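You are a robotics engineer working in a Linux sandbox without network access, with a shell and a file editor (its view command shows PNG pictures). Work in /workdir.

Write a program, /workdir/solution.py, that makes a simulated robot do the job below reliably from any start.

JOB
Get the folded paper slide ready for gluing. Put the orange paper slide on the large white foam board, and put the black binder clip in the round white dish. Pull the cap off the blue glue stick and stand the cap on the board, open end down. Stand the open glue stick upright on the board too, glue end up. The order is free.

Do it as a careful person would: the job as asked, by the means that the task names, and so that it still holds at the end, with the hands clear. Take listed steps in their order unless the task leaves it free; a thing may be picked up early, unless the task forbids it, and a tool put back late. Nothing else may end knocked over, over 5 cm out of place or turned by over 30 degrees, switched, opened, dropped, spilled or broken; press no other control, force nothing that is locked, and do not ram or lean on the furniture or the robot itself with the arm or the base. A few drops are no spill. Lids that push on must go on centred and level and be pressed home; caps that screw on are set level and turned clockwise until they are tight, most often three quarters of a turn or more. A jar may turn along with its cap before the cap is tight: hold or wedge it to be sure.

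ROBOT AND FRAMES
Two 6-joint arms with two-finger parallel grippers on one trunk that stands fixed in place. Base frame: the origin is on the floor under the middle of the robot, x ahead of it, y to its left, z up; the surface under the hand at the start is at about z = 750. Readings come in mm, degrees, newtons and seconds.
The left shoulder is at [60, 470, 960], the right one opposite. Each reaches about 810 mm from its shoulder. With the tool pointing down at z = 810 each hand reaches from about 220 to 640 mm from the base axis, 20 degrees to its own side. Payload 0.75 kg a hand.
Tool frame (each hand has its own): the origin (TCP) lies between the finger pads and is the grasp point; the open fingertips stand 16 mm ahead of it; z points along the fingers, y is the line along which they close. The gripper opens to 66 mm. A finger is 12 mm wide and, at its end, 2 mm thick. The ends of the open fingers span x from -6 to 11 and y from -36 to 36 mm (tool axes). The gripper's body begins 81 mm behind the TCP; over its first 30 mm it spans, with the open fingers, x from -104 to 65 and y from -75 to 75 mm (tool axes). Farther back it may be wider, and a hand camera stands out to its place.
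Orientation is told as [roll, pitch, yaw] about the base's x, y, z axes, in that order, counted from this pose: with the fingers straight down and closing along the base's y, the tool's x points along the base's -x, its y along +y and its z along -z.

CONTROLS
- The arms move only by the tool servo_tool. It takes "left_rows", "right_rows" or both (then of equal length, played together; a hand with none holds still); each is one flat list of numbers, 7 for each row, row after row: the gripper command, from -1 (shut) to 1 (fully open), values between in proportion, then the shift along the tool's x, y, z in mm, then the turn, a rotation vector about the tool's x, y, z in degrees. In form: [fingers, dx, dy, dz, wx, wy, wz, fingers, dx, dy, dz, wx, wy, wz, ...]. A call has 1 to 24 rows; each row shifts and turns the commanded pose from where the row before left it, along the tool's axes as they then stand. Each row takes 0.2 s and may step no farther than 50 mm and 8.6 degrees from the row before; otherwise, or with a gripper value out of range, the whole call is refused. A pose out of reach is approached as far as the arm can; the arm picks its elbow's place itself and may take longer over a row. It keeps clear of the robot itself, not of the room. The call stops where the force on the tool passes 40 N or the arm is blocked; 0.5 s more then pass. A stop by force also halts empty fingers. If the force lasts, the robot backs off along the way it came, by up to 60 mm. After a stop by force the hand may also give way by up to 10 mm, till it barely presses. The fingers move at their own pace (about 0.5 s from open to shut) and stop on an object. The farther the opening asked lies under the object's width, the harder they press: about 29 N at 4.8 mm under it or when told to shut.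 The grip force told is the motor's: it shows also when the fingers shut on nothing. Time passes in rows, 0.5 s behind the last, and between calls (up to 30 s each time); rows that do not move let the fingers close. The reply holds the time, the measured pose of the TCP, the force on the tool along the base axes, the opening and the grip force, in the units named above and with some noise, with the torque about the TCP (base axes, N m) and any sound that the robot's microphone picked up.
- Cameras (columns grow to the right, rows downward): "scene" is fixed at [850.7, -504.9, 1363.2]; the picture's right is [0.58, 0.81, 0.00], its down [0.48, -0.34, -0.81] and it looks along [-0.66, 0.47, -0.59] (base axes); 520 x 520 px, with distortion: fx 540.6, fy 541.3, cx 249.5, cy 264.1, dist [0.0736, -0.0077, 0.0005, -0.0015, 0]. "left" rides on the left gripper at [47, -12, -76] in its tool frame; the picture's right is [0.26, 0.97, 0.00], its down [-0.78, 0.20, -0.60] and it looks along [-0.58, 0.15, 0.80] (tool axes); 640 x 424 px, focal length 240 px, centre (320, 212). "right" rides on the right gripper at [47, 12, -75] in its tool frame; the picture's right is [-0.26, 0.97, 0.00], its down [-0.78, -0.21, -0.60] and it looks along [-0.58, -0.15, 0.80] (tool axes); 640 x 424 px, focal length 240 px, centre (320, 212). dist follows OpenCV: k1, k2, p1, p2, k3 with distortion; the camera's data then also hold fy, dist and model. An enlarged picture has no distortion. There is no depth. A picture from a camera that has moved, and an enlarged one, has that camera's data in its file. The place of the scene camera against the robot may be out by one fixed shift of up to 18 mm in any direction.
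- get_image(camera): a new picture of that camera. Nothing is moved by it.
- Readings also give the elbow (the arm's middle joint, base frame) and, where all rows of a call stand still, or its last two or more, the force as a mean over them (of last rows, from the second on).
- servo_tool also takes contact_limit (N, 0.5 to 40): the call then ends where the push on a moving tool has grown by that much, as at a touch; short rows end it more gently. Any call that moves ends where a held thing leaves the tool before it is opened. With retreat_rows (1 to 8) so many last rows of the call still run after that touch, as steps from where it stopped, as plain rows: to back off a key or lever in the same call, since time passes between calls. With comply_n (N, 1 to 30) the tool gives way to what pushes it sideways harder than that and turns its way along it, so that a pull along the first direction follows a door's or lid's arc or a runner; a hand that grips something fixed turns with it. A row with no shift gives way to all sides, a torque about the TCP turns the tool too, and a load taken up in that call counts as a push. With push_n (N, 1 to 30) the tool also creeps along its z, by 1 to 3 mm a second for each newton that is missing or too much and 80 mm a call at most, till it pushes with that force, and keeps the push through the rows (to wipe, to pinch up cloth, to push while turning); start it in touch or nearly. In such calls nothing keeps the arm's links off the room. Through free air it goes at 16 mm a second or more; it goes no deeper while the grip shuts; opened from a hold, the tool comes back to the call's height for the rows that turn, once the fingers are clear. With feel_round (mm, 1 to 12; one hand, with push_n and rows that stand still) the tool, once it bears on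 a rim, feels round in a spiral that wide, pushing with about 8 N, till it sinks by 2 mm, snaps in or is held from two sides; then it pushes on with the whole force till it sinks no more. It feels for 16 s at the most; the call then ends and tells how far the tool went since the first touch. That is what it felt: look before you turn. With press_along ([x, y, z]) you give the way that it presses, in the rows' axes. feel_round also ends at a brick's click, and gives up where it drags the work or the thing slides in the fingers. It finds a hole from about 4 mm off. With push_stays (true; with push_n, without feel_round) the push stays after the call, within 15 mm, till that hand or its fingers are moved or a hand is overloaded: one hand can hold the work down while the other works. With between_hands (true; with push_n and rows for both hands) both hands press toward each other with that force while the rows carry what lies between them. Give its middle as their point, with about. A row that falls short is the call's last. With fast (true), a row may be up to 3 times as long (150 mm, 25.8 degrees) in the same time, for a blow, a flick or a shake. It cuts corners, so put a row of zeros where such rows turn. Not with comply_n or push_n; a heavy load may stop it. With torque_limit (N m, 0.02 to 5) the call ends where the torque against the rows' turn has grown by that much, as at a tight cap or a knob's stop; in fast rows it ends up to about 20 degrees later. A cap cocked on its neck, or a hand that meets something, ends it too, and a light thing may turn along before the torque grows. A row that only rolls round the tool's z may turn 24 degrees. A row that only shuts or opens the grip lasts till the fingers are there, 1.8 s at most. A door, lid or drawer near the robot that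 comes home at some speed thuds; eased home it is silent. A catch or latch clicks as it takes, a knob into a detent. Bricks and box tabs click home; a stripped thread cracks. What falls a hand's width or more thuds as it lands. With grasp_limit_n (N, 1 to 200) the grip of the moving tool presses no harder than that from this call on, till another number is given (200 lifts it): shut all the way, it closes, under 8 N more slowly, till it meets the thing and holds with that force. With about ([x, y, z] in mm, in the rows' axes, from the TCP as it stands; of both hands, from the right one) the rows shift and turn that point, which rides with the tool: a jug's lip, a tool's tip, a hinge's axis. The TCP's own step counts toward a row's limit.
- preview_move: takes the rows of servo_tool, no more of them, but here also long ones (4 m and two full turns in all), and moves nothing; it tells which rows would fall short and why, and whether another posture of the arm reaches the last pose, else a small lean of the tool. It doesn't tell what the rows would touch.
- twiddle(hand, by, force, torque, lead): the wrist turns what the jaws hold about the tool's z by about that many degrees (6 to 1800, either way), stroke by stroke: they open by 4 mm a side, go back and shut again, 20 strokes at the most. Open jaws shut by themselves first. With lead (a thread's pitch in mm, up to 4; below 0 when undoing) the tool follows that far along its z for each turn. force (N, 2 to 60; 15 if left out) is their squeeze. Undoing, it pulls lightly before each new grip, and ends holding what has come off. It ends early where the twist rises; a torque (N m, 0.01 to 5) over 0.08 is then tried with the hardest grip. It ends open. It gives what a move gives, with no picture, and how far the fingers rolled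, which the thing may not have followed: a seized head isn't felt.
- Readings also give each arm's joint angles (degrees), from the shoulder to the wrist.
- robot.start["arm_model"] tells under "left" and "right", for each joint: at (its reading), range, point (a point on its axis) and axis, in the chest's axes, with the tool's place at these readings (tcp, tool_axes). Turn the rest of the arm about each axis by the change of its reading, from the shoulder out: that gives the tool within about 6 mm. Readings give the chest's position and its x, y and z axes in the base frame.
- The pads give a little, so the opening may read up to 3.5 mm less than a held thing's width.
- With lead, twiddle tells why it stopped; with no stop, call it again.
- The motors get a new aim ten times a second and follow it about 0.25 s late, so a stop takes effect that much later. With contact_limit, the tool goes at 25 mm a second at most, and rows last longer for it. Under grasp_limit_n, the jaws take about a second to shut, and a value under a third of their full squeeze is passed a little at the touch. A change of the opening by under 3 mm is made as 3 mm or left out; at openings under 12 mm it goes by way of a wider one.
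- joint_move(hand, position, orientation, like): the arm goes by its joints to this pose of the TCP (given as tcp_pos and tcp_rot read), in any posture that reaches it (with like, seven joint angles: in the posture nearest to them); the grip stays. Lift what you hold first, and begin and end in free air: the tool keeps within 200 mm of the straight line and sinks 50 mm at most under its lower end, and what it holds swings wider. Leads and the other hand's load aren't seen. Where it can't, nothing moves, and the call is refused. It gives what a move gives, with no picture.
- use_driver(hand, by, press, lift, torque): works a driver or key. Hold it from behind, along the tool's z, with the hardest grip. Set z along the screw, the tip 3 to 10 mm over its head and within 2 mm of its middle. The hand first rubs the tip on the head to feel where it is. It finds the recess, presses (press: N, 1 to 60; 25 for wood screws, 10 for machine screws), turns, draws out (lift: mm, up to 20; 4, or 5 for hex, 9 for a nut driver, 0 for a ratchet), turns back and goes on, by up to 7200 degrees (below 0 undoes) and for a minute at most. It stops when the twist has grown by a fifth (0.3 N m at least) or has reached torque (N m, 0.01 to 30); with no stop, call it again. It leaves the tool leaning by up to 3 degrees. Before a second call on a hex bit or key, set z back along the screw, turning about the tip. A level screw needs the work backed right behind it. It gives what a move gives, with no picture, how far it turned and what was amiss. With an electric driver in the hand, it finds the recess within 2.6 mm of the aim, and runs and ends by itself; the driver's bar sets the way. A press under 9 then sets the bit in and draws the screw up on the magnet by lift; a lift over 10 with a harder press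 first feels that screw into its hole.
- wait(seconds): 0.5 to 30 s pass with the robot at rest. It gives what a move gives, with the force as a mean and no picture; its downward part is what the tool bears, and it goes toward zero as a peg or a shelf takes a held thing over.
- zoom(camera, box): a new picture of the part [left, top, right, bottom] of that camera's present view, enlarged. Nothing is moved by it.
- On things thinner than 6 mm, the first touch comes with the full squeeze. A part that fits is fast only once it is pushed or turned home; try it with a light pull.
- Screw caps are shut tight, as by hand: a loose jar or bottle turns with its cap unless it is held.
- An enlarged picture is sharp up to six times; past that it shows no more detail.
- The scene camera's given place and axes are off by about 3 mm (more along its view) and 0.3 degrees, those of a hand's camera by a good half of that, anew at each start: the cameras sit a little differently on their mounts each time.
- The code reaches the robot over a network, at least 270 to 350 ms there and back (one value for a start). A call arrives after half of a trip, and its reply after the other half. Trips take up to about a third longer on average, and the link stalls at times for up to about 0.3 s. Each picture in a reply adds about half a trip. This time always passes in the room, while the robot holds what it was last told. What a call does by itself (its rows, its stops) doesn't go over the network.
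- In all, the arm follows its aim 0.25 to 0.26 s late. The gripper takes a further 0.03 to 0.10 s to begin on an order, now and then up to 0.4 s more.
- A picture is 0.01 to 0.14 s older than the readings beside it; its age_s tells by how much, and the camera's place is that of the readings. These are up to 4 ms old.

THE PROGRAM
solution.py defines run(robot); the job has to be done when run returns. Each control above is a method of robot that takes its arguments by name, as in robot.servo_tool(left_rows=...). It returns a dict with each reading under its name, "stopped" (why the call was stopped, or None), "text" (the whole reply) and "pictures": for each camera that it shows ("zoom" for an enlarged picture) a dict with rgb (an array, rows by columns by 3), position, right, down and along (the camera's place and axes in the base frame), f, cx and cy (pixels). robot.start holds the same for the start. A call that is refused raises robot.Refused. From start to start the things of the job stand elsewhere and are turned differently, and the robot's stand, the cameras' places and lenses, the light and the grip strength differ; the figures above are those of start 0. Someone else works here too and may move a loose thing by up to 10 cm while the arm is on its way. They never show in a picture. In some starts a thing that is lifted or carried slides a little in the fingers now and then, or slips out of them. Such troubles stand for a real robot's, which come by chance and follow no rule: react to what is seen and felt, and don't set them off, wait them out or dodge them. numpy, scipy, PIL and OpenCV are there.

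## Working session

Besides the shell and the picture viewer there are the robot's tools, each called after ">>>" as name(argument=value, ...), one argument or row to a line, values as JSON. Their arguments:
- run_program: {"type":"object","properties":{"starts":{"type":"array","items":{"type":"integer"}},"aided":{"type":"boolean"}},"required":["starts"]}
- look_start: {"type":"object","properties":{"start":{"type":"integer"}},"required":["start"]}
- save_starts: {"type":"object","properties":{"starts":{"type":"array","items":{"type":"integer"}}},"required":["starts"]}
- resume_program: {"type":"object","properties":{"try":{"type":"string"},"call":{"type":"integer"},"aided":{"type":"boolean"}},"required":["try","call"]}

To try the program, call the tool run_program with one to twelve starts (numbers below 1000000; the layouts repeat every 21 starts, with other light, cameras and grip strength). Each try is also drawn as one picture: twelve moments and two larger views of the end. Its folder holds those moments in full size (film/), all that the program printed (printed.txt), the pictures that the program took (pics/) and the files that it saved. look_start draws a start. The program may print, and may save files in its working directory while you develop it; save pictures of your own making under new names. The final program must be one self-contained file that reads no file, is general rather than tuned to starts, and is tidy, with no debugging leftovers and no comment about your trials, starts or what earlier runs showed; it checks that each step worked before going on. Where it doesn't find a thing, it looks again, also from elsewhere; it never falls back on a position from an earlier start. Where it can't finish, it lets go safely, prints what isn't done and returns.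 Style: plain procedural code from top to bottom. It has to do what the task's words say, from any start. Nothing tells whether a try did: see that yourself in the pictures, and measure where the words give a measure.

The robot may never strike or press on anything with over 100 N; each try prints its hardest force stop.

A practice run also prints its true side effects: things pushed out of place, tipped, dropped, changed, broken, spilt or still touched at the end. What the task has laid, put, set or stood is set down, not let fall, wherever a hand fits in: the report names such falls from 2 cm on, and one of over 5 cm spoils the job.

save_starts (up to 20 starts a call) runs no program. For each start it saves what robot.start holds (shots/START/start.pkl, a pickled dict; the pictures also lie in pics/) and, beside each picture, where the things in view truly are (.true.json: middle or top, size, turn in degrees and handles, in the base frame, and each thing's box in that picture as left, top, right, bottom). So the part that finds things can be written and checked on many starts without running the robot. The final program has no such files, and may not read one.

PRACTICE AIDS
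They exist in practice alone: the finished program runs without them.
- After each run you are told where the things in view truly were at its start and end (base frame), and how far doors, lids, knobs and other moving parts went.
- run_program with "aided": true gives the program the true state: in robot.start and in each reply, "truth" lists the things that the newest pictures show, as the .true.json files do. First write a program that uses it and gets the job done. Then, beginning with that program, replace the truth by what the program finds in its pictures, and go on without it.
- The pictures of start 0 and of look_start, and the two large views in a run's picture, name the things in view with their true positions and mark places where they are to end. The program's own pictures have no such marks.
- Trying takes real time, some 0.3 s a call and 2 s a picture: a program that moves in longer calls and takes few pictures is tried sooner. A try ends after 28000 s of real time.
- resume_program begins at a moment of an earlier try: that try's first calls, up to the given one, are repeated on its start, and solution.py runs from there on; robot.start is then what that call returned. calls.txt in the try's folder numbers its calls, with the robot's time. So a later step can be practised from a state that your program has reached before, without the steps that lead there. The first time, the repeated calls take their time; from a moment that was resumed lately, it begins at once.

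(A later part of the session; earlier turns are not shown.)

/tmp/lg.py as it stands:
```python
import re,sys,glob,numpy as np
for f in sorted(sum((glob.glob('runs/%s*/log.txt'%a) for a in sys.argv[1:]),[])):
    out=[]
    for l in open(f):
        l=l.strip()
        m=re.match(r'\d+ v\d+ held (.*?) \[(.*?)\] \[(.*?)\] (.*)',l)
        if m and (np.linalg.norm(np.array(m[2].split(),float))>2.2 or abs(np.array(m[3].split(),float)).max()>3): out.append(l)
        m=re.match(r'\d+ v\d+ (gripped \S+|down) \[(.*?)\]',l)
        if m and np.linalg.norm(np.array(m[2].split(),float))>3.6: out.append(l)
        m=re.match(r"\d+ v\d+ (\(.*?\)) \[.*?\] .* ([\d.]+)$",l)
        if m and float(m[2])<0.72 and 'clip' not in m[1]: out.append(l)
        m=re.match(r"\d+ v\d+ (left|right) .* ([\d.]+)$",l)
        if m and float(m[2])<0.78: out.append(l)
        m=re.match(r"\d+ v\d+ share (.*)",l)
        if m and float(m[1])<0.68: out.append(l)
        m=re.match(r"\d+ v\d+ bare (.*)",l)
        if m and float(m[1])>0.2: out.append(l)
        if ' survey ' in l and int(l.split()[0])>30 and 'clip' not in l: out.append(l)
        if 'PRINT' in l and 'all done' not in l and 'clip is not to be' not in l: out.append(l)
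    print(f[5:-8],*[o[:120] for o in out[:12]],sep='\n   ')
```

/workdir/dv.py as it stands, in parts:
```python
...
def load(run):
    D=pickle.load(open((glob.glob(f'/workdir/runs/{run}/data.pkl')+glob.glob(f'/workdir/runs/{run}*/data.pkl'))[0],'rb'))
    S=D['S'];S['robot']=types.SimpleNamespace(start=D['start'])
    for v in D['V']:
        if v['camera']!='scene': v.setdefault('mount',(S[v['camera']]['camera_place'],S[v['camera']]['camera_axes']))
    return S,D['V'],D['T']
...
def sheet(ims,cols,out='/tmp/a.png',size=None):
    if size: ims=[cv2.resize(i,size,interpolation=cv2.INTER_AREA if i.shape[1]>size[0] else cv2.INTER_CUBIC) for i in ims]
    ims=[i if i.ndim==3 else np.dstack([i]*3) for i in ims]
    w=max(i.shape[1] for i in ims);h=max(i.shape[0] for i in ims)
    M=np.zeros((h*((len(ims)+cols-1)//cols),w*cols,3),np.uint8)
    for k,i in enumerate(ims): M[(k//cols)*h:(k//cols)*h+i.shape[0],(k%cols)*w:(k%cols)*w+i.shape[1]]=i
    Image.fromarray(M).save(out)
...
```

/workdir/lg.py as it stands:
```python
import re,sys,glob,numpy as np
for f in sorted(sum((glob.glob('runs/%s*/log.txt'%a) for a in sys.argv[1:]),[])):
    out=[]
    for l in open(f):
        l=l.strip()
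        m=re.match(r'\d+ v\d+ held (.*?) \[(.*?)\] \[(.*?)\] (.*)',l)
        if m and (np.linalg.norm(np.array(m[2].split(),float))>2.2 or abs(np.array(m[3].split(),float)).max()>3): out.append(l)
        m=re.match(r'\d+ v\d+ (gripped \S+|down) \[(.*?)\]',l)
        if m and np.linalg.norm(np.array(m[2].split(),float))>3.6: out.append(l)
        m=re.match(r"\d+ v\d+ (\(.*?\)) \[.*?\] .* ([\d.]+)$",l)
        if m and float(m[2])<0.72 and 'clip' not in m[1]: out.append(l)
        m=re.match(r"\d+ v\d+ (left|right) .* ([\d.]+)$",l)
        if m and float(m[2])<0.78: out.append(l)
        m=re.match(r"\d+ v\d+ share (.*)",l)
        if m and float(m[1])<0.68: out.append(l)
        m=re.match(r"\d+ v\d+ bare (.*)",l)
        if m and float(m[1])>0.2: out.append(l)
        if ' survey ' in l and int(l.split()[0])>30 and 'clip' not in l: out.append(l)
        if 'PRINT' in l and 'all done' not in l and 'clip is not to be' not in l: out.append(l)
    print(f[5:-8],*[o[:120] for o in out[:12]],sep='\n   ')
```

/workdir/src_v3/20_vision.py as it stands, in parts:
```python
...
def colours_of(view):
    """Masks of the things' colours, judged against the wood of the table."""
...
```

>>> run_program(
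  starts=[132,243,351,457,563,669,775,1001],
)

```text
start 132: the program ran to its end; ended at 571 s after 289 calls; force stops 0; side effects: none; picture: runs/020_start132/film.png
truly, at the start (base frame, mm): paper slide middle [506.0, 113.0, 761.0], its own corners [[450.0, 158.0, 758.0], [435.0, 123.0, 758.0], [544.0, 82.0, 750.0], [555.0, 107.0, 750.0]], 75% lying open; foam base board top [320.0, 250.0, 755.0], turned -90.0 degrees; binder clip middle [519.0, 46.0, 758.0], turned -44.0 degrees; ramekin middle [405.0, -73.0, 773.0], turned -102.0 degrees; glue stick middle [380.0, 20.0, 791.0], turned -90.0 degrees; glue stick cap middle [380.0, 20.0, 822.0], turned -90.0 degrees; blue glue stick knob middle [380.0, 20.0, 756.0], turned to -0.0 degrees (shut 0.0, open 720.0); foam base board middle [320.0, 250.0, 752.0], turned -90.0 degrees; black binder clip upper wire middle [524.0, 41.0, 766.0], turned to -0.0 degrees (shut 0.0, open 160.0); black binder clip jaw middle [518.0, 47.0, 758.0], turned to -0.0 degrees (shut 0.0, open 38.0); paper swim ring middle [543.0, -52.0, 750.0], its own corners [[532.0, -41.0, 750.0], [532.0, -63.0, 750.0], [554.0, -63.0, 750.0], [554.0, -41.0, 750.0]], 100% lying open; paper air bed middle [546.0, -48.0, 750.0], its own corners [[530.0, -43.0, 750.0], [536.0, -62.0, 750.0], [566.0, -51.0, 750.0], [560.0, -33.0, 750.0]], 100% lying open; black binder clip lower wire middle [528.0, 38.0, 751.0], turned to -0.0 degrees (shut 0.0, open 160.0); paper swim ring middle [435.0, -265.0, 750.0], its own corners [[424.0, -254.0, 750.0], [424.0, -276.0, 750.0], [446.0, -276.0, 750.0], [446.0, -254.0, 750.0]], 100% lying open; paper parasol middle [612.0, -76.0, 774.0], turned -75.0 degrees; wooden parasol stand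 middle [500.0, -295.0, 763.0], turned -90.0 degrees
truly, at the end (base frame, mm): paper slide middle [323.0, 298.0, 766.0], its own corners [[267.0, 343.0, 763.0], [252.0, 308.0, 763.0], [361.0, 266.0, 755.0], [372.0, 292.0, 755.0]], 74% lying open; foam base board top [314.0, 250.0, 755.0], turned -90.0 degrees; ramekin middle [405.0, -73.0, 773.0], turned -102.0 degrees; glue stick middle [319.0, 167.0, 796.0], turned -89.0 degrees; foam base board middle [314.0, 250.0, 752.0], turned -90.0 degrees; paper swim ring middle [430.0, -335.0, 750.0], its own corners [[419.0, -324.0, 750.0], [419.0, -346.0, 750.0], [441.0, -346.0, 750.0], [441.0, -324.0, 750.0]], 100% lying open; glue stick cap middle [317.0, 222.0, 766.0], turned -84.0 degrees; blue glue stick glue middle [319.0, 167.0, 805.0], slid to -0.0 (shut 0.0, open 8.0); paper swim ring middle [435.0, -265.0, 750.0], its own corners [[424.0, -254.0, 750.0], [424.0, -276.0, 750.0], [446.0, -276.0, 750.0], [446.0, -254.0, 750.0]], 100% lying open; craft paper sheet middle [512.0, 535.0, 750.0], its own corners [[411.0, 614.0, 750.0], [403.0, 467.0, 750.0], [613.0, 456.0, 750.0], [621.0, 603.0, 750.0]], 100% lying open; blue glue stick knob middle [319.0, 167.0, 761.0], turned to 0.0 degrees (shut 0.0, open 720.0); wooden parasol stand middle [500.0, -295.0, 763.0], turned -90.0 degrees; hot glue rod middle [647.0, -452.0, 868.0], slid to 0.0 (shut 0.0, open 45.0); glue gun switch middle [653.0, -491.0, 889.0], slid to 0.0 (shut 0.0, open 8.0); paper pool middle [618.0, 335.0, 767.0], turned -80.0 degrees; hot glue gun middle [660.0, -540.0, 818.0], turned -82.0 degrees
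truly, parts that move: blue glue stick knob turns from 0 (shut) to 720 (open) degrees: -0 at the start, -0 to -0 on the way, 0 at the end; black binder clip upper wire turns from 0 (shut) to 160 (open) degrees: -0 at the start, -0 to -0 on the way, -0 at the end; black binder clip jaw turns from 0 (shut) to 38 (open) degrees: -0 at the start, -0 to -0 on the way, -0 at the end; black binder clip lower wire turns from 0 (shut) to 160 (open) degrees: -0 at the start, -0 to 0.1 on the way, -0 at the end; hot glue rod slides from 0 (shut) to 45 (open) mm: 0 at the start, 0 to 0 on the way, 0 at the end; glue gun switch slides from 0 (shut) to 8 (open) mm: 0 at the start, 0 to 0 on the way, 0 at the end; glue gun trigger slides from 0 (shut) to 10 (open) mm: -0 at the start, -0 to -0 on the way, -0 at the end; blue glue stick glue slides from 0 (shut) to 8 (open) mm: -0 at the start, -0 to -0 on the way, -0 at the end
all done

start 243: the program ran to its end; ended at 487 s after 249 calls; force stops 0; side effects: none; picture: runs/020_start243/film.png
truly, at the start (base frame, mm): paper slide middle [506.0, 13.0, 761.0], its own corners [[450.0, 58.0, 758.0], [435.0, 23.0, 758.0], [544.0, -18.0, 750.0], [555.0, 7.0, 750.0]], 75% lying open; foam base board top [320.0, 150.0, 755.0], turned -90.0 degrees; binder clip middle [495.0, -145.0, 758.0], turned 0.0 degrees; ramekin middle [291.0, -285.0, 773.0], turned -91.0 degrees; glue stick middle [380.0, -80.0, 791.0], turned -90.0 degrees; glue stick cap middle [380.0, -80.0, 822.0], turned -90.0 degrees; foam base board middle [320.0, 150.0, 752.0], turned -90.0 degrees; blue glue stick knob middle [380.0, -80.0, 756.0], turned to -0.0 degrees (shut 0.0, open 720.0); black binder clip upper wire middle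 [502.0, -145.0, 766.0], turned to -0.0 degrees (shut 0.0, open 160.0); black binder clip jaw middle [493.0, -145.0, 758.0], turned to -0.0 degrees (shut 0.0, open 38.0); black binder clip lower wire middle [507.0, -145.0, 751.0], turned to -0.0 degrees (shut 0.0, open 160.0); paper swim ring middle [435.0, -365.0, 750.0], its own corners [[424.0, -354.0, 750.0], [424.0, -376.0, 750.0], [446.0, -376.0, 750.0], [446.0, -354.0, 750.0]], 100% lying open; paper swim ring middle [543.0, -152.0, 750.0], its own corners [[532.0, -141.0, 750.0], [532.0, -163.0, 750.0], [554.0, -163.0, 750.0], [554.0, -141.0, 750.0]], 100% lying open; paper air bed middle [546.0, -148.0, 750.0], its own corners [[530.0, -143.0, 750.0], [536.0, -162.0, 750.0], [566.0, -151.0, 750.0], [560.0, -133.0, 750.0]], 100% lying open; wooden parasol stand middle [500.0, -395.0, 763.0], turned -90.0 degrees; paper swim ring middle [430.0, -435.0, 750.0], its own corners [[419.0, -424.0, 750.0], [419.0, -446.0, 750.0], [441.0, -446.0, 750.0], [441.0, -424.0, 750.0]], 100% lying open
truly, at the end (base frame, mm): paper slide middle [345.0, 195.0, 766.0], its own corners [[287.0, 237.0, 763.0], [273.0, 201.0, 763.0], [384.0, 165.0, 755.0], [394.0, 191.0, 755.0]], 75% lying open; foam base board top [322.0, 150.0, 755.0], turned -90.0 degrees; binder clip middle [291.0, -284.0, 766.0], turned 0.0 degrees; ramekin middle [291.0, -285.0, 773.0], turned -91.0 degrees; glue stick middle [325.0, 68.0, 796.0], turned -70.0 degrees; black binder clip upper wire middle [298.0, -284.0, 774.0], turned to -0.0 degrees (shut 0.0, open 160.0); black binder clip jaw middle [289.0, -284.0, 766.0], turned to -0.0 degrees (shut 0.0, open 38.0); black binder clip lower wire middle [303.0, -284.0, 759.0], turned to -0.0 degrees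 (shut 0.0, open 160.0); paper swim ring middle [430.0, -435.0, 750.0], its own corners [[419.0, -424.0, 750.0], [419.0, -446.0, 750.0], [441.0, -446.0, 750.0], [441.0, -424.0, 750.0]], 100% lying open; paper swim ring middle [435.0, -365.0, 750.0], its own corners [[424.0, -354.0, 750.0], [424.0, -376.0, 750.0], [446.0, -376.0, 750.0], [446.0, -354.0, 750.0]], 100% lying open; wooden parasol stand middle [500.0, -395.0, 763.0], turned -90.0 degrees; craft paper sheet middle [512.0, 435.0, 750.0], its own corners [[411.0, 514.0, 750.0], [403.0, 367.0, 750.0], [613.0, 355.0, 750.0], [621.0, 503.0, 750.0]], 100% lying open; foam base board middle [322.0, 150.0, 752.0], turned -90.0 degrees; glue stick cap middle [322.0, 121.0, 766.0], turned -69.0 degrees; hot glue rod middle [647.0, -552.0, 868.0], slid to 0.0 (shut 0.0, open 45.0); glue gun switch middle [653.0, -591.0, 889.0], slid to 0.0 (shut 0.0, open 8.0)
truly, parts that move: blue glue stick knob turns from 0 (shut) to 720 (open) degrees: -0 at the start, -0 to 1.1 on the way, 1.1 at the end; black binder clip upper wire turns from 0 (shut) to 160 (open) degrees: -0 at the start, -0 to -0 on the way, -0 at the end; black binder clip jaw turns from 0 (shut) to 38 (open) degrees: -0 at the start, -0 to -0 on the way, -0 at the end; black binder clip lower wire turns from 0 (shut) to 160 (open) degrees: -0 at the start, -0 to 0.1 on the way, -0 at the end; hot glue rod slides from 0 (shut) to 45 (open) mm: 0 at the start, 0 to 0 on the way, 0 at the end; glue gun switch slides from 0 (shut) to 8 (open) mm: 0 at the start, 0 to 0 on the way, 0 at the end; blue glue stick glue slides from 0 (shut) to 8 (open) mm: 0 at the start, 0 to 0 on the way, 0 at the end
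all done

start 351: the program ran to its end; ended at 540 s after 268 calls; force stops 0; side effects: none; picture: runs/020_start351/film.png
truly, at the start (base frame, mm): paper slide middle [506.0, 63.0, 761.0], its own corners [[450.0, 108.0, 758.0], [435.0, 73.0, 758.0], [544.0, 32.0, 750.0], [555.0, 57.0, 750.0]], 75% lying open; foam base board top [320.0, 200.0, 755.0], turned -90.0 degrees; binder clip middle [493.0, -17.0, 758.0], turned 22.0 degrees; ramekin middle [373.0, -176.0, 773.0], turned 69.0 degrees; glue stick middle [380.0, -30.0, 791.0], turned -90.0 degrees; glue stick cap middle [380.0, -30.0, 822.0], turned -90.0 degrees; foam base board middle [320.0, 200.0, 752.0], turned -90.0 degrees; blue glue stick knob middle [380.0, -30.0, 756.0], turned to -0.0 degrees (shut 0.0, open 720.0); black binder clip upper wire middle [499.0, -15.0, 766.0], turned to -0.0 degrees (shut 0.0, open 160.0); black binder clip jaw middle [491.0, -18.0, 758.0], turned to -0.0 degrees (shut 0.0, open 38.0); paper pool middle [618.0, 285.0, 767.0], turned -80.0 degrees; paper swim ring middle [543.0, -102.0, 750.0], its own corners [[532.0, -91.0, 750.0], [532.0, -113.0, 750.0], [554.0, -113.0, 750.0], [554.0, -91.0, 750.0]], 100% lying open; paper air bed middle [546.0, -98.0, 750.0], its own corners [[530.0, -93.0, 750.0], [536.0, -112.0, 750.0], [566.0, -101.0, 750.0], [560.0, -83.0, 750.0]], 100% lying open; paper swim ring middle [435.0, -315.0, 750.0], its own corners [[424.0, -304.0, 750.0], [424.0, -326.0, 750.0], [446.0, -326.0, 750.0], [446.0, -304.0, 750.0]], 100% lying open; craft paper sheet middle [512.0, 485.0, 750.0], its own corners [[411.0, 564.0, 750.0], [403.0, 417.0, 750.0], [613.0, 406.0, 750.0], [621.0, 553.0, 750.0]], 100% lying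 open; paper parasol middle [612.0, -126.0, 774.0], turned -75.0 degrees
truly, at the end (base frame, mm): paper slide middle [328.0, 252.0, 766.0], its own corners [[270.0, 293.0, 763.0], [256.0, 257.0, 763.0], [368.0, 223.0, 755.0], [377.0, 249.0, 755.0]], 74% lying open; foam base board top [320.0, 200.0, 755.0], turned -90.0 degrees; ramekin middle [373.0, -176.0, 773.0], turned 69.0 degrees; glue stick middle [323.0, 123.0, 796.0], turned -91.0 degrees; paper swim ring middle [430.0, -385.0, 750.0], its own corners [[419.0, -374.0, 750.0], [419.0, -396.0, 750.0], [441.0, -396.0, 750.0], [441.0, -374.0, 750.0]], 100% lying open; paper swim ring middle [435.0, -315.0, 750.0], its own corners [[424.0, -304.0, 750.0], [424.0, -326.0, 750.0], [446.0, -326.0, 750.0], [446.0, -304.0, 750.0]], 100% lying open; wooden parasol stand middle [500.0, -345.0, 763.0], turned -90.0 degrees; foam base board middle [320.0, 200.0, 752.0], turned -90.0 degrees; craft paper sheet middle [512.0, 485.0, 750.0], its own corners [[411.0, 564.0, 750.0], [403.0, 417.0, 750.0], [613.0, 406.0, 750.0], [621.0, 553.0, 750.0]], 100% lying open; black binder clip upper wire middle [373.0, -176.0, 774.0], turned to 0.0 degrees (shut 0.0, open 160.0); black binder clip jaw middle [365.0, -179.0, 766.0], turned to -0.0 degrees (shut 0.0, open 38.0); glue stick cap middle [319.0, 172.0, 766.0], turned -90.0 degrees; blue glue stick glue middle [323.0, 123.0, 805.0], slid to 0.0 (shut 0.0, open 8.0); hot glue rod middle [647.0, -502.0, 868.0], slid to 0.0 (shut 0.0, open 45.0); glue gun switch middle [653.0, -541.0, 889.0], slid to 0.0 (shut 0.0, open 8.0); blue glue stick knob middle [323.0, 123.0, 761.0], turned to 0.2 degrees (shut 0.0, open 720.0)
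truly, parts that move: blue glue stick knob turns from 0 (shut) to 720 (open) degrees: -0 at the start, -0 to 0.2 on the way, 0.2 at the end; black binder clip upper wire turns from 0 (shut) to 160 (open) degrees: -0 at the start, -0 to -0 on the way, 0 at the end; black binder clip jaw turns from 0 (shut) to 38 (open) degrees: -0 at the start, -0 to -0 on the way, -0 at the end; black binder clip lower wire turns from 0 (shut) to 160 (open) degrees: -0 at the start, -0 to 0.1 on the way, -0 at the end; hot glue rod slides from 0 (shut) to 45 (open) mm: 0 at the start, 0 to 0 on the way, 0 at the end; glue gun switch slides from 0 (shut) to 8 (open) mm: 0 at the start, 0 to 0 on the way, 0 at the end; glue gun trigger slides from 0 (shut) to 10 (open) mm: -0 at the start, -0 to -0 on the way, -0 at the end; blue glue stick glue slides from 0 (shut) to 8 (open) mm: 0 at the start, 0 to 0 on the way, 0 at the end
all done

start 457: the program ran to its end; ended at 487 s after 252 calls; force stops 0; side effects: none; picture: runs/020_start457/film.png
truly, at the start (base frame, mm): paper slide middle [506.0, 13.0, 761.0], its own corners [[450.0, 58.0, 758.0], [435.0, 23.0, 758.0], [544.0, -18.0, 750.0], [555.0, 7.0, 750.0]], 75% lying open; foam base board top [320.0, 150.0, 755.0], turned -90.0 degrees; binder clip middle [496.0, -61.0, 758.0], turned 68.0 degrees; ramekin middle [257.0, -283.0, 773.0], turned 39.0 degrees; glue stick middle [380.0, -80.0, 791.0], turned -90.0 degrees; glue stick cap middle [380.0, -80.0, 822.0], turned -90.0 degrees; foam base board middle [320.0, 150.0, 752.0], turned -90.0 degrees; blue glue stick knob middle [380.0, -80.0, 756.0], turned to -0.0 degrees (shut 0.0, open 720.0); black binder clip upper wire middle [498.0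, -55.0, 766.0], turned to -0.0 degrees (shut 0.0, open 160.0); black binder clip jaw middle [495.0, -63.0, 758.0], turned to -0.0 degrees (shut 0.0, open 38.0); black binder clip lower wire middle [501.0, -50.0, 751.0], turned to -0.0 degrees (shut 0.0, open 160.0); paper swim ring middle [543.0, -152.0, 750.0], its own corners [[532.0, -141.0, 750.0], [532.0, -163.0, 750.0], [554.0, -163.0, 750.0], [554.0, -141.0, 750.0]], 100% lying open; paper air bed middle [546.0, -148.0, 750.0], its own corners [[530.0, -143.0, 750.0], [536.0, -162.0, 750.0], [566.0, -151.0, 750.0], [560.0, -133.0, 750.0]], 100% lying open; paper swim ring middle [435.0, -365.0, 750.0], its own corners [[424.0, -354.0, 750.0], [424.0, -376.0, 750.0], [446.0, -376.0, 750.0], [446.0, -354.0, 750.0]], 100% lying open; paper pool middle [619.0, 235.0, 767.0], turned -80.0 degrees; paper parasol middle [612.0, -176.0, 774.0], turned -75.0 degrees
truly, at the end (base frame, mm): paper slide middle [328.0, 203.0, 766.0], its own corners [[270.0, 244.0, 763.0], [257.0, 208.0, 763.0], [368.0, 173.0, 755.0], [377.0, 200.0, 755.0]], 74% lying open; foam base board top [321.0, 149.0, 755.0], turned -90.0 degrees; binder clip middle [257.0, -283.0, 766.0], turned 67.0 degrees; ramekin middle [257.0, -283.0, 773.0], turned 39.0 degrees; glue stick middle [319.0, 68.0, 796.0], turned -69.0 degrees; black binder clip upper wire middle [259.0, -277.0, 774.0], turned to -0.0 degrees (shut 0.0, open 160.0); black binder clip jaw middle [256.0, -285.0, 766.0], turned to -0.0 degrees (shut 0.0, open 38.0); paper swim ring middle [430.0, -435.0, 750.0], its own corners [[419.0, -424.0, 750.0], [419.0, -446.0, 750.0], [441.0, -446.0, 750.0], [441.0, -424.0, 750.0]], 100% lying open; black binder clip lower wire middle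 [261.0, -272.0, 759.0], turned to -0.0 degrees (shut 0.0, open 160.0); paper swim ring middle [435.0, -365.0, 750.0], its own corners [[424.0, -354.0, 750.0], [424.0, -376.0, 750.0], [446.0, -376.0, 750.0], [446.0, -354.0, 750.0]], 100% lying open; wooden parasol stand middle [500.0, -395.0, 763.0], turned -90.0 degrees; craft paper sheet middle [512.0, 435.0, 750.0], its own corners [[411.0, 514.0, 750.0], [403.0, 367.0, 750.0], [613.0, 355.0, 750.0], [621.0, 503.0, 750.0]], 100% lying open; foam base board middle [321.0, 149.0, 752.0], turned -90.0 degrees; glue stick cap middle [320.0, 122.0, 766.0], turned -71.0 degrees; hot glue rod middle [647.0, -552.0, 868.0], slid to 0.0 (shut 0.0, open 45.0); blue glue stick glue middle [319.0, 68.0, 805.0], slid to 0.0 (shut 0.0, open 8.0)
truly, parts that move: blue glue stick knob turns from 0 (shut) to 720 (open) degrees: -0 at the start, -0 to 0.2 on the way, 0.2 at the end; black binder clip upper wire turns from 0 (shut) to 160 (open) degrees: -0 at the start, -0 to -0 on the way, -0 at the end; black binder clip jaw turns from 0 (shut) to 38 (open) degrees: -0 at the start, -0 to -0 on the way, -0 at the end; black binder clip lower wire turns from 0 (shut) to 160 (open) degrees: -0 at the start, -0 to 0.1 on the way, -0 at the end; hot glue rod slides from 0 (shut) to 45 (open) mm: 0 at the start, 0 to 0 on the way, 0 at the end; glue gun switch slides from 0 (shut) to 8 (open) mm: 0 at the start, 0 to 0 on the way, 0 at the end; blue glue stick glue slides from 0 (shut) to 8 (open) mm: 0 at the start, 0 to 0 on the way, 0 at the end
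all done

start 563: the program ran to its end; ended at 1202 s after 571 calls; force stops 0; side effects: none; picture: runs/020_start563/film.png
truly, at the start (base frame, mm): paper slide middle [556.0, 63.0, 761.0], its own corners [[500.0, 108.0, 758.0], [485.0, 73.0, 758.0], [594.0, 32.0, 750.0], [605.0, 57.0, 750.0]], 75% lying open; foam base board top [370.0, 200.0, 755.0], turned -90.0 degrees; binder clip middle [553.0, -127.0, 758.0], turned 106.0 degrees; ramekin middle [390.0, -112.0, 773.0], turned -110.0 degrees; glue stick middle [430.0, -30.0, 791.0], turned -90.0 degrees; glue stick cap middle [430.0, -30.0, 822.0], turned -90.0 degrees; foam base board middle [370.0, 200.0, 752.0], turned -90.0 degrees; blue glue stick knob middle [430.0, -30.0, 756.0], turned to -0.0 degrees (shut 0.0, open 720.0); black binder clip upper wire middle [551.0, -121.0, 766.0], turned to -0.0 degrees (shut 0.0, open 160.0); paper swim ring middle [485.0, -315.0, 750.0], its own corners [[474.0, -304.0, 750.0], [474.0, -326.0, 750.0], [496.0, -326.0, 750.0], [496.0, -304.0, 750.0]], 100% lying open; black binder clip jaw middle [554.0, -129.0, 758.0], turned to -0.0 degrees (shut 0.0, open 38.0); black binder clip lower wire middle [550.0, -116.0, 751.0], turned to -0.0 degrees (shut 0.0, open 160.0); paper swim ring middle [480.0, -385.0, 750.0], its own corners [[469.0, -374.0, 750.0], [469.0, -396.0, 750.0], [491.0, -396.0, 750.0], [491.0, -374.0, 750.0]], 100% lying open; paper swim ring middle [593.0, -102.0, 750.0], its own corners [[582.0, -91.0, 750.0], [582.0, -113.0, 750.0], [604.0, -113.0, 750.0], [604.0, -91.0, 750.0]], 100% lying open; paper air bed middle [596.0, -98.0, 750.0], its own corners [[580.0, -93.0, 750.0], [586.0, -112.0, 750.0], [616.0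, -101.0, 750.0], [610.0, -83.0, 750.0]], 100% lying open; wooden parasol stand middle [550.0, -345.0, 763.0], turned -90.0 degrees
truly, at the end (base frame, mm): paper slide middle [556.0, 63.0, 761.0], its own corners [[500.0, 108.0, 758.0], [485.0, 73.0, 758.0], [594.0, 32.0, 750.0], [605.0, 57.0, 750.0]], 75% lying open; foam base board top [375.0, 201.0, 755.0], turned -90.0 degrees; binder clip middle [391.0, -112.0, 766.0], turned 106.0 degrees; ramekin middle [390.0, -112.0, 773.0], turned -110.0 degrees; glue stick middle [375.0, 119.0, 796.0], turned -91.0 degrees; paper swim ring middle [480.0, -385.0, 750.0], its own corners [[469.0, -374.0, 750.0], [469.0, -396.0, 750.0], [491.0, -396.0, 750.0], [491.0, -374.0, 750.0]], 100% lying open; paper swim ring middle [485.0, -315.0, 750.0], its own corners [[474.0, -304.0, 750.0], [474.0, -326.0, 750.0], [496.0, -326.0, 750.0], [496.0, -304.0, 750.0]], 100% lying open; foam base board middle [375.0, 201.0, 752.0], turned -90.0 degrees; glue stick cap middle [373.0, 174.0, 766.0], turned -96.0 degrees; wooden parasol stand middle [550.0, -345.0, 763.0], turned -90.0 degrees; craft paper sheet middle [562.0, 485.0, 750.0], its own corners [[461.0, 564.0, 750.0], [453.0, 417.0, 750.0], [663.0, 405.0, 750.0], [671.0, 553.0, 750.0]], 100% lying open; blue glue stick glue middle [375.0, 119.0, 805.0], slid to 0.0 (shut 0.0, open 8.0); blue glue stick knob middle [375.0, 119.0, 761.0], turned to 0.0 degrees (shut 0.0, open 720.0); black binder clip jaw middle [392.0, -114.0, 766.0], turned to -0.0 degrees (shut 0.0, open 38.0); black binder clip upper wire middle [390.0, -106.0, 774.0], turned to 0.0 degrees (shut 0.0, open 160.0); craft paper sheet middle [565.0, 655.0, 750.0], its own corners [[458.0, 725.0, 751.0],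 [463.0, 577.0, 750.0], [673.0, 585.0, 750.0], [667.0, 732.0, 750.0]], 100% lying open
truly, parts that move: blue glue stick knob turns from 0 (shut) to 720 (open) degrees: -0 at the start, -0 to 0.1 on the way, 0 at the end; black binder clip upper wire turns from 0 (shut) to 160 (open) degrees: -0 at the start, -0 to -0 on the way, 0 at the end; black binder clip jaw turns from 0 (shut) to 38 (open) degrees: -0 at the start, -0 to -0 on the way, -0 at the end; black binder clip lower wire turns from 0 (shut) to 160 (open) degrees: -0 at the start, -0 to 0.1 on the way, -0 at the end; hot glue rod slides from 0 (shut) to 45 (open) mm: 0 at the start, 0 to 0 on the way, 0 at the end; glue gun switch slides from 0 (shut) to 8 (open) mm: 0 at the start, 0 to 0 on the way, 0 at the end; blue glue stick glue slides from 0 (shut) to 8 (open) mm: 0 at the start, 0 to 0 on the way, 0 at the end
the slide is not to be found
the slide is no longer where it was
the slide is no longer where it was
the slide is no longer where it was
the slide is no longer where it was
the slide is no longer where it was
the slide is not to be found
the slide is no longer where it was
the slide is not to be found
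the slide is not to be found
not done: putting the slide on the board

start 669: the program ran to its end; ended at 499 s after 251 calls; force stops 0; side effects: none; picture: runs/020_start669/film.png
truly, at the start (base frame, mm): paper slide middle [506.0, 63.0, 761.0], its own corners [[450.0, 108.0, 758.0], [435.0, 73.0, 758.0], [544.0, 32.0, 750.0], [555.0, 57.0, 750.0]], 75% lying open; foam base board top [320.0, 200.0, 755.0], turned -90.0 degrees; binder clip middle [539.0, 0.0, 758.0], turned 22.0 degrees; ramekin middle [382.0, -182.0, 773.0], turned -102.0 degrees; glue stick middle [380.0, -30.0, 791.0], turned -90.0 degrees; foam base board middle [320.0, 200.0, 752.0], turned -90.0 degrees; glue stick cap middle [380.0, -30.0, 822.0], turned -90.0 degrees; blue glue stick knob middle [380.0, -30.0, 756.0], turned to -0.0 degrees (shut 0.0, open 720.0); black binder clip upper wire middle [545.0, 2.0, 766.0], turned to -0.0 degrees (shut 0.0, open 160.0); black binder clip jaw middle [537.0, -1.0, 758.0], turned to -0.0 degrees (shut 0.0, open 38.0); black binder clip lower wire middle [550.0, 4.0, 751.0], turned to -0.0 degrees (shut 0.0, open 160.0); paper pool middle [618.0, 285.0, 767.0], turned -80.0 degrees; paper air bed middle [546.0, -98.0, 750.0], its own corners [[530.0, -93.0, 750.0], [536.0, -112.0, 750.0], [566.0, -101.0, 750.0], [560.0, -83.0, 750.0]], 100% lying open; paper swim ring middle [543.0, -102.0, 750.0], its own corners [[532.0, -91.0, 750.0], [532.0, -113.0, 750.0], [554.0, -113.0, 750.0], [554.0, -91.0, 750.0]], 100% lying open; coloured pencil middle [711.0, 101.0, 753.0], turned 3.0 degrees; coloured pencil middle [712.0, 94.0, 753.0], turned 3.0 degrees
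truly, at the end (base frame, mm): paper slide middle [332.0, 249.0, 766.0], its own corners [[274.0, 291.0, 763.0], [261.0, 255.0, 763.0], [372.0, 220.0, 755.0], [382.0, 246.0, 755.0]], 73% lying open; foam base board top [321.0, 199.0, 755.0], turned -90.0 degrees; binder clip middle [380.0, -183.0, 766.0], turned 22.0 degrees; ramekin middle [382.0, -182.0, 773.0], turned -102.0 degrees; glue stick middle [320.0, 121.0, 796.0], turned -71.0 degrees; paper swim ring middle [430.0, -385.0, 750.0], its own corners [[419.0, -374.0, 750.0], [419.0, -396.0, 750.0], [441.0, -396.0, 750.0], [441.0, -374.0, 750.0]], 100% lying open; paper swim ring middle [435.0, -315.0, 750.0], its own corners [[424.0, -304.0, 750.0], [424.0, -326.0, 750.0], [446.0, -326.0, 750.0], [446.0, -304.0, 750.0]], 100% lying open; wooden parasol stand middle [500.0, -345.0, 763.0], turned -90.0 degrees; craft paper sheet middle [512.0, 485.0, 750.0], its own corners [[411.0, 564.0, 750.0], [403.0, 417.0, 750.0], [613.0, 406.0, 750.0], [621.0, 553.0, 750.0]], 100% lying open; foam base board middle [321.0, 199.0, 752.0], turned -90.0 degrees; glue stick cap middle [318.0, 173.0, 766.0], turned -74.0 degrees; blue glue stick glue middle [320.0, 121.0, 805.0], slid to 0.0 (shut 0.0, open 8.0); hot glue rod middle [647.0, -502.0, 868.0], slid to 0.0 (shut 0.0, open 45.0); blue glue stick knob middle [320.0, 121.0, 761.0], turned to 3.7 degrees (shut 0.0, open 720.0); glue gun switch middle [653.0, -541.0, 889.0], slid to 0.0 (shut 0.0, open 8.0); craft paper sheet middle [515.0, 655.0, 750.0], its own corners [[408.0, 725.0, 751.0], [413.0, 577.0, 750.0], [623.0, 585.0, 750.0], [617.0, 733.0, 750.0]], 100% lying open
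truly, parts that move: blue glue stick knob turns from 0 (shut) to 720 (open) degrees: -0 at the start, -0 to 3.7 on the way, 3.7 at the end; black binder clip upper wire turns from 0 (shut) to 160 (open) degrees: -0 at the start, -0 to -0 on the way, -0 at the end; black binder clip jaw turns from 0 (shut) to 38 (open) degrees: -0 at the start, -0 to -0 on the way, -0 at the end; black binder clip lower wire turns from 0 (shut) to 160 (open) degrees: -0 at the start, -0 to 0.1 on the way, -0 at the end; hot glue rod slides from 0 (shut) to 45 (open) mm: 0 at the start, 0 to 0 on the way, 0 at the end; glue gun switch slides from 0 (shut) to 8 (open) mm: 0 at the start, 0 to 0 on the way, 0 at the end; glue gun trigger slides from 0 (shut) to 10 (open) mm: -0 at the start, -0 to -0 on the way, -0 at the end; blue glue stick glue slides from 0 (shut) to 8 (open) mm: 0 at the start, 0 to 0 on the way, 0 at the end
all done

start 775: the program ran to its end; ended at 490 s after 255 calls; force stops 0; side effects: none; picture: runs/020_start775/film.png
truly, at the start (base frame, mm): paper slide middle [506.0, 13.0, 761.0], its own corners [[450.0, 58.0, 758.0], [435.0, 23.0, 758.0], [544.0, -18.0, 750.0], [555.0, 7.0, 750.0]], 75% lying open; foam base board top [320.0, 150.0, 755.0], turned -90.0 degrees; binder clip middle [468.0, -43.0, 758.0], turned -10.0 degrees; ramekin middle [344.0, -171.0, 773.0], turned -81.0 degrees; glue stick middle [380.0, -80.0, 791.0], turned -90.0 degrees; glue stick cap middle [380.0, -80.0, 822.0], turned -90.0 degrees; foam base board middle [320.0, 150.0, 752.0], turned -90.0 degrees; blue glue stick knob middle [380.0, -80.0, 756.0], turned to -0.0 degrees (shut 0.0, open 720.0); black binder clip upper wire middle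 [474.0, -44.0, 766.0], turned to -0.0 degrees (shut 0.0, open 160.0); black binder clip jaw middle [466.0, -43.0, 758.0], turned to -0.0 degrees (shut 0.0, open 38.0); paper swim ring middle [543.0, -152.0, 750.0], its own corners [[532.0, -141.0, 750.0], [532.0, -163.0, 750.0], [554.0, -163.0, 750.0], [554.0, -141.0, 750.0]], 100% lying open; paper air bed middle [546.0, -148.0, 750.0], its own corners [[530.0, -143.0, 750.0], [536.0, -162.0, 750.0], [566.0, -151.0, 750.0], [560.0, -133.0, 750.0]], 100% lying open; paper swim ring middle [435.0, -365.0, 750.0], its own corners [[424.0, -354.0, 750.0], [424.0, -376.0, 750.0], [446.0, -376.0, 750.0], [446.0, -354.0, 750.0]], 100% lying open; paper parasol middle [612.0, -176.0, 774.0], turned -75.0 degrees; paper swim ring middle [430.0, -435.0, 750.0], its own corners [[419.0, -424.0, 750.0], [419.0, -446.0, 750.0], [441.0, -446.0, 750.0], [441.0, -424.0, 750.0]], 100% lying open; paper pool middle [619.0, 235.0, 767.0], turned -80.0 degrees
truly, at the end (base frame, mm): paper slide middle [331.0, 194.0, 766.0], its own corners [[274.0, 237.0, 763.0], [260.0, 201.0, 763.0], [370.0, 164.0, 755.0], [380.0, 190.0, 755.0]], 74% lying open; foam base board top [320.0, 148.0, 755.0], turned -90.0 degrees; binder clip middle [347.0, -172.0, 766.0], turned -10.0 degrees; ramekin middle [344.0, -171.0, 773.0], turned -81.0 degrees; glue stick middle [324.0, 65.0, 796.0], turned -89.0 degrees; paper swim ring middle [430.0, -435.0, 750.0], its own corners [[419.0, -424.0, 750.0], [419.0, -446.0, 750.0], [441.0, -446.0, 750.0], [441.0, -424.0, 750.0]], 100% lying open; paper swim ring middle [435.0, -365.0, 750.0], its own corners [[424.0, -354.0, 750.0], [424.0, -376.0, 750.0], [446.0, -376.0, 750.0], [446.0, -354.0, 750.0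]], 100% lying open; wooden parasol stand middle [500.0, -395.0, 763.0], turned -90.0 degrees; craft paper sheet middle [512.0, 435.0, 750.0], its own corners [[411.0, 514.0, 750.0], [403.0, 367.0, 750.0], [613.0, 355.0, 750.0], [621.0, 503.0, 750.0]], 100% lying open; black binder clip upper wire middle [354.0, -173.0, 774.0], turned to -0.0 degrees (shut 0.0, open 160.0); black binder clip jaw middle [345.0, -172.0, 766.0], turned to -0.0 degrees (shut 0.0, open 38.0); black binder clip lower wire middle [359.0, -174.0, 759.0], turned to 0.0 degrees (shut 0.0, open 160.0); craft paper sheet middle [515.0, 605.0, 750.0], its own corners [[408.0, 675.0, 751.0], [413.0, 527.0, 750.0], [623.0, 535.0, 750.0], [617.0, 682.0, 750.0]], 100% lying open; foam base board middle [320.0, 148.0, 752.0], turned -90.0 degrees; glue stick cap middle [320.0, 123.0, 766.0], turned -89.0 degrees; hot glue rod middle [647.0, -552.0, 868.0], slid to 0.0 (shut 0.0, open 45.0)
truly, parts that move: blue glue stick knob turns from 0 (shut) to 720 (open) degrees: -0 at the start, -0 to -0 on the way, 0 at the end; black binder clip upper wire turns from 0 (shut) to 160 (open) degrees: -0 at the start, -0 to -0 on the way, -0 at the end; black binder clip jaw turns from 0 (shut) to 38 (open) degrees: -0 at the start, -0 to -0 on the way, -0 at the end; black binder clip lower wire turns from 0 (shut) to 160 (open) degrees: -0 at the start, -0 to 0.1 on the way, 0 at the end; hot glue rod slides from 0 (shut) to 45 (open) mm: 0 at the start, 0 to 0 on the way, 0 at the end; glue gun switch slides from 0 (shut) to 8 (open) mm: 0 at the start, 0 to 0 on the way, 0 at the end; blue glue stick glue slides from 0 (shut) to 8 (open) mm: -0 at the start, -0 to -0 on the way, -0 at the end
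all done

start 1001: the program ran to its end; ended at 560 s after 282 calls; force stops 0; side effects: none; picture: runs/020_start1001/film.png
truly, at the start (base frame, mm): paper slide middle [506.0, 113.0, 761.0], its own corners [[450.0, 158.0, 758.0], [435.0, 123.0, 758.0], [544.0, 82.0, 750.0], [555.0, 107.0, 750.0]], 75% lying open; foam base board top [320.0, 250.0, 755.0], turned -90.0 degrees; binder clip middle [494.0, 20.0, 758.0], turned -24.0 degrees; ramekin middle [314.0, -80.0, 773.0], turned 72.0 degrees; glue stick middle [380.0, 20.0, 791.0], turned -90.0 degrees; glue stick cap middle [380.0, 20.0, 822.0], turned -90.0 degrees; blue glue stick knob middle [380.0, 20.0, 756.0], turned to -0.0 degrees (shut 0.0, open 720.0); black binder clip upper wire middle [500.0, 17.0, 766.0], turned to -0.0 degrees (shut 0.0, open 160.0); black binder clip jaw middle [492.0, 21.0, 758.0], turned to -0.0 degrees (shut 0.0, open 38.0); foam base board middle [320.0, 250.0, 752.0], turned -90.0 degrees; paper swim ring middle [543.0, -52.0, 750.0], its own corners [[532.0, -41.0, 750.0], [532.0, -63.0, 750.0], [554.0, -63.0, 750.0], [554.0, -41.0, 750.0]], 100% lying open; paper swim ring middle [435.0, -265.0, 750.0], its own corners [[424.0, -254.0, 750.0], [424.0, -276.0, 750.0], [446.0, -276.0, 750.0], [446.0, -254.0, 750.0]], 100% lying open; paper air bed middle [546.0, -48.0, 750.0], its own corners [[530.0, -43.0, 750.0], [536.0, -62.0, 750.0], [566.0, -51.0, 750.0], [560.0, -33.0, 750.0]], 100% lying open; paper parasol middle [612.0, -76.0, 774.0], turned -75.0 degrees; wooden parasol stand middle [500.0, -295.0, 763.0], turned -90.0 degrees; paper swim ring middle [430.0, -335.0, 750.0], its own corners [[419.0, -324.0, 750.0], [419.0, -346.0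, 750.0], [441.0, -346.0, 750.0], [441.0, -324.0, 750.0]], 100% lying open
truly, at the end (base frame, mm): paper slide middle [327.0, 298.0, 766.0], its own corners [[271.0, 343.0, 763.0], [256.0, 308.0, 763.0], [365.0, 267.0, 755.0], [376.0, 292.0, 755.0]], 74% lying open; foam base board top [321.0, 250.0, 755.0], turned -90.0 degrees; binder clip middle [315.0, -83.0, 766.0], turned -64.0 degrees; ramekin middle [314.0, -80.0, 773.0], turned 72.0 degrees; glue stick middle [326.0, 167.0, 796.0], turned -87.0 degrees; paper swim ring middle [430.0, -335.0, 750.0], its own corners [[419.0, -324.0, 750.0], [419.0, -346.0, 750.0], [441.0, -346.0, 750.0], [441.0, -324.0, 750.0]], 100% lying open; foam base board middle [321.0, 250.0, 752.0], turned -90.0 degrees; glue stick cap middle [319.0, 221.0, 766.0], turned -89.0 degrees; blue glue stick glue middle [326.0, 167.0, 805.0], slid to 0.0 (shut 0.0, open 8.0); paper swim ring middle [435.0, -265.0, 750.0], its own corners [[424.0, -254.0, 750.0], [424.0, -276.0, 750.0], [446.0, -276.0, 750.0], [446.0, -254.0, 750.0]], 100% lying open; craft paper sheet middle [512.0, 535.0, 750.0], its own corners [[411.0, 614.0, 750.0], [403.0, 467.0, 750.0], [613.0, 456.0, 750.0], [621.0, 603.0, 750.0]], 100% lying open; wooden parasol stand middle [500.0, -295.0, 763.0], turned -90.0 degrees; blue glue stick knob middle [326.0, 167.0, 761.0], turned to 0.3 degrees (shut 0.0, open 720.0); hot glue rod middle [647.0, -452.0, 868.0], slid to 0.0 (shut 0.0, open 45.0); glue gun switch middle [653.0, -491.0, 889.0], slid to 0.0 (shut 0.0, open 8.0); hot glue gun middle [660.0, -540.0, 818.0], turned -82.0 degrees
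truly, parts that move: blue glue stick knob turns from 0 (shut) to 720 (open) degrees: -0 at the start, -0 to 0.3 on the way, 0.3 at the end; black binder clip upper wire turns from 0 (shut) to 160 (open) degrees: -0 at the start, -0 to -0 on the way, -0 at the end; black binder clip jaw turns from 0 (shut) to 38 (open) degrees: -0 at the start, -0 to -0 on the way, -0 at the end; black binder clip lower wire turns from 0 (shut) to 160 (open) degrees: -0 at the start, -0 to 0.1 on the way, -0 at the end; hot glue rod slides from 0 (shut) to 45 (open) mm: 0 at the start, 0 to 0 on the way, 0 at the end; glue gun switch slides from 0 (shut) to 8 (open) mm: 0 at the start, 0 to 0 on the way, 0 at the end; glue gun trigger slides from 0 (shut) to 10 (open) mm: -0 at the start, -0 to -0 on the way, -0 at the end; blue glue stick glue slides from 0 (shut) to 8 (open) mm: 0 at the start, 0 to 0 on the way, 0 at the end
all done
```

```bash
cd /workdir && grep -E "slide" runs/020_start563/log.txt | cut -c1-130 | head -16; python3 lg.py 020 | grep -v slide | head -40; cat > /tmp/t19.py <<'EOF'
exec(open('dv.py').read())
note=lambda *a:None
S,V,T=load('020_start563');ims=[]
import re
ids=[int(l.split()[1][1:]) for l in open('runs/020_start563/log.txt') if "('slide',)" in l or '110.00 slide' in l][:4]
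for i in ids:
    v=V[i];c=colours_of(v);ims+=[v['rgb'],np.uint8(c['orange'])*255]
sheet(ims,4,size=(400,265))
EOF
python3 /tmp/t19.py
```

```text
284 v36 ('slide',) [533.3  66.7 762.2] slide [548.   58.3 750. ] y-25 up1.0 0.40
291 v38 ('slide',) [533.5  65.  762.2] slide [545.8  60.  750. ] y-24 up1.0 0.50
298 v40 ('slide',) [531.7  65.9 762.2] slide [548.6  58.4 750. ] y-25 up1.0 0.40
306 v42 ('slide',) [531.8  65.4 762.2] slide [548.8  57.9 750. ] y-25 up1.0 0.41
334 v47 PRINT the slide is not to be found
351 v51 ('slide',) [533.1  66.5 762.2] slide [545.1  59.8 750. ] y-24 up1.0 0.64
359 v53 ('slide',) [534.4  64.3 762.2] slide [546.8  58.9 750. ] y-25 up1.0 0.37
366 v55 ('slide',) [531.6  65.4 762.2] slide [550.9  56.9 750. ] y-25 up1.0 0.36
369 v56 ('slide',) [534.3  64.3 762.2] slide [544.7  60.  750. ] y-24 up1.0 0.93
369 v56 plan slide left [559.   80.1 778.2] [ 0.04 -0.55 -0.84] goals_for
378 v57 left 110.00 slide [510.6  56.  750. ] y-18 up1.0 0.27
378 v57 PRINT the slide is no longer where it was
527 v81 ('slide',) [531.7  65.8 762.2] slide [557.3  55.  750. ] y-24 up1.0 0.28
538 v83 ('slide',) [533.5  67.  762.2] slide [545.4  60.3 750. ] y-24 up1.0 0.84
538 v83 plan slide left [559.7  80.4 778.2] [ 0.04 -0.55 -0.84] goals_for
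546 v84 left 110.00 slide [507.6  57.8 750. ] y-17 up1.0 0.24
020_start1001
   172 v20 held cap [-1.4  0.  -0.1] [-0.  -3.8  0. ] 0.77
   187 v21 held cap [1.8 0.  2.1] [ 0.   -0.04  0.  ] 0.94
020_start132
   174 v20 held cap [-4.1  0.  -2.6] [ 0.  -6.2 -0. ] 0.81
   198 v24 held cap [2.6 0.  4.2] [-0.  -2.8  0. ] 0.92
   469 v63 down [0.8 0.6 3.9]
020_start243
   169 v20 held cap [-2.6  0.  -1. ] [ 0. -5.  0.] 0.83
   184 v21 held cap [1.9 0.  2.2] [0.   0.11 0.  ] 0.92
   190 v23 held cap [-1.3  0.  -1.8] [0.   0.78 0.  ] 0.66
   194 v24 held cap [-3.1  0.  -4. ] [-0.   1.1 -0. ] 0.65
   306 v39 bare 0.22
020_start351
   103 v13 survey board [358. 168. 750.] y97 up1.0 0.70
   188 v22 held cap [-2.   0.  -1.1] [ 0.  -2.8  0. ] 0.83
   212 v26 held cap [2.4 0.  3.2] [-0.  -1.3  0. ] 0.85
   289 v35 survey board [300.7 158.6 750. ] y85 up1.0 0.67
   362 v47 survey board [363.1 157.1 750. ] y89 up1.0 0.81
   378 v51 survey board [362.4 158.5 750. ] y90 up1.0 0.69
   483 v69 survey board [362.9 158.2 750. ] y89 up1.0 0.73
   514 v74 survey board [304.4 159.  750. ] y84 up1.0 0.71
   528 v78 survey board [363.3 158.5 750. ] y89 up1.0 0.80
020_start457
   64 v8 held shut stick [5.7 0.  5.2] [-0.    0.25 -0.  ] 0.91
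   170 v20 held cap [-1.4  0.  -0.1] [-0.  -3.8  0. ] 0.74
   185 v21 held cap [1.8 0.  2.1] [ 0.   -0.23 -0.  ] 0.93
   197 v24 held cap [0.5 0.  1.9] [ 0.  -3.1 -0. ] 0.89
   307 v39 bare 0.22
020_start563
   176 v20 held cap [-5.3  0.  -4. ] [-0.  -6.2 -0. ] 0.82
020_start669
   178 v20 held cap [-3.5  0.  -1.9] [-0. -6.  0.] 0.80
   193 v21 held cap [2.  0.  2.4] [0.   0.31 0.  ] 0.97
   205 v24 held cap [1.3 0.  2.6] [ 0.  -2.8  0. ] 0.92
   306 v37 gripped 1.30 [-1.1  2.1 -3.1]
   316 v39 bare 0.22
020_start775
   165 v20 held cap [-6.4  0.  -5.3] [-0.  -6.5  0. ] 0.80
   180 v21 held cap [1.5 0.  1.7] [-0.    0.72 -0.  ] 0.97
```

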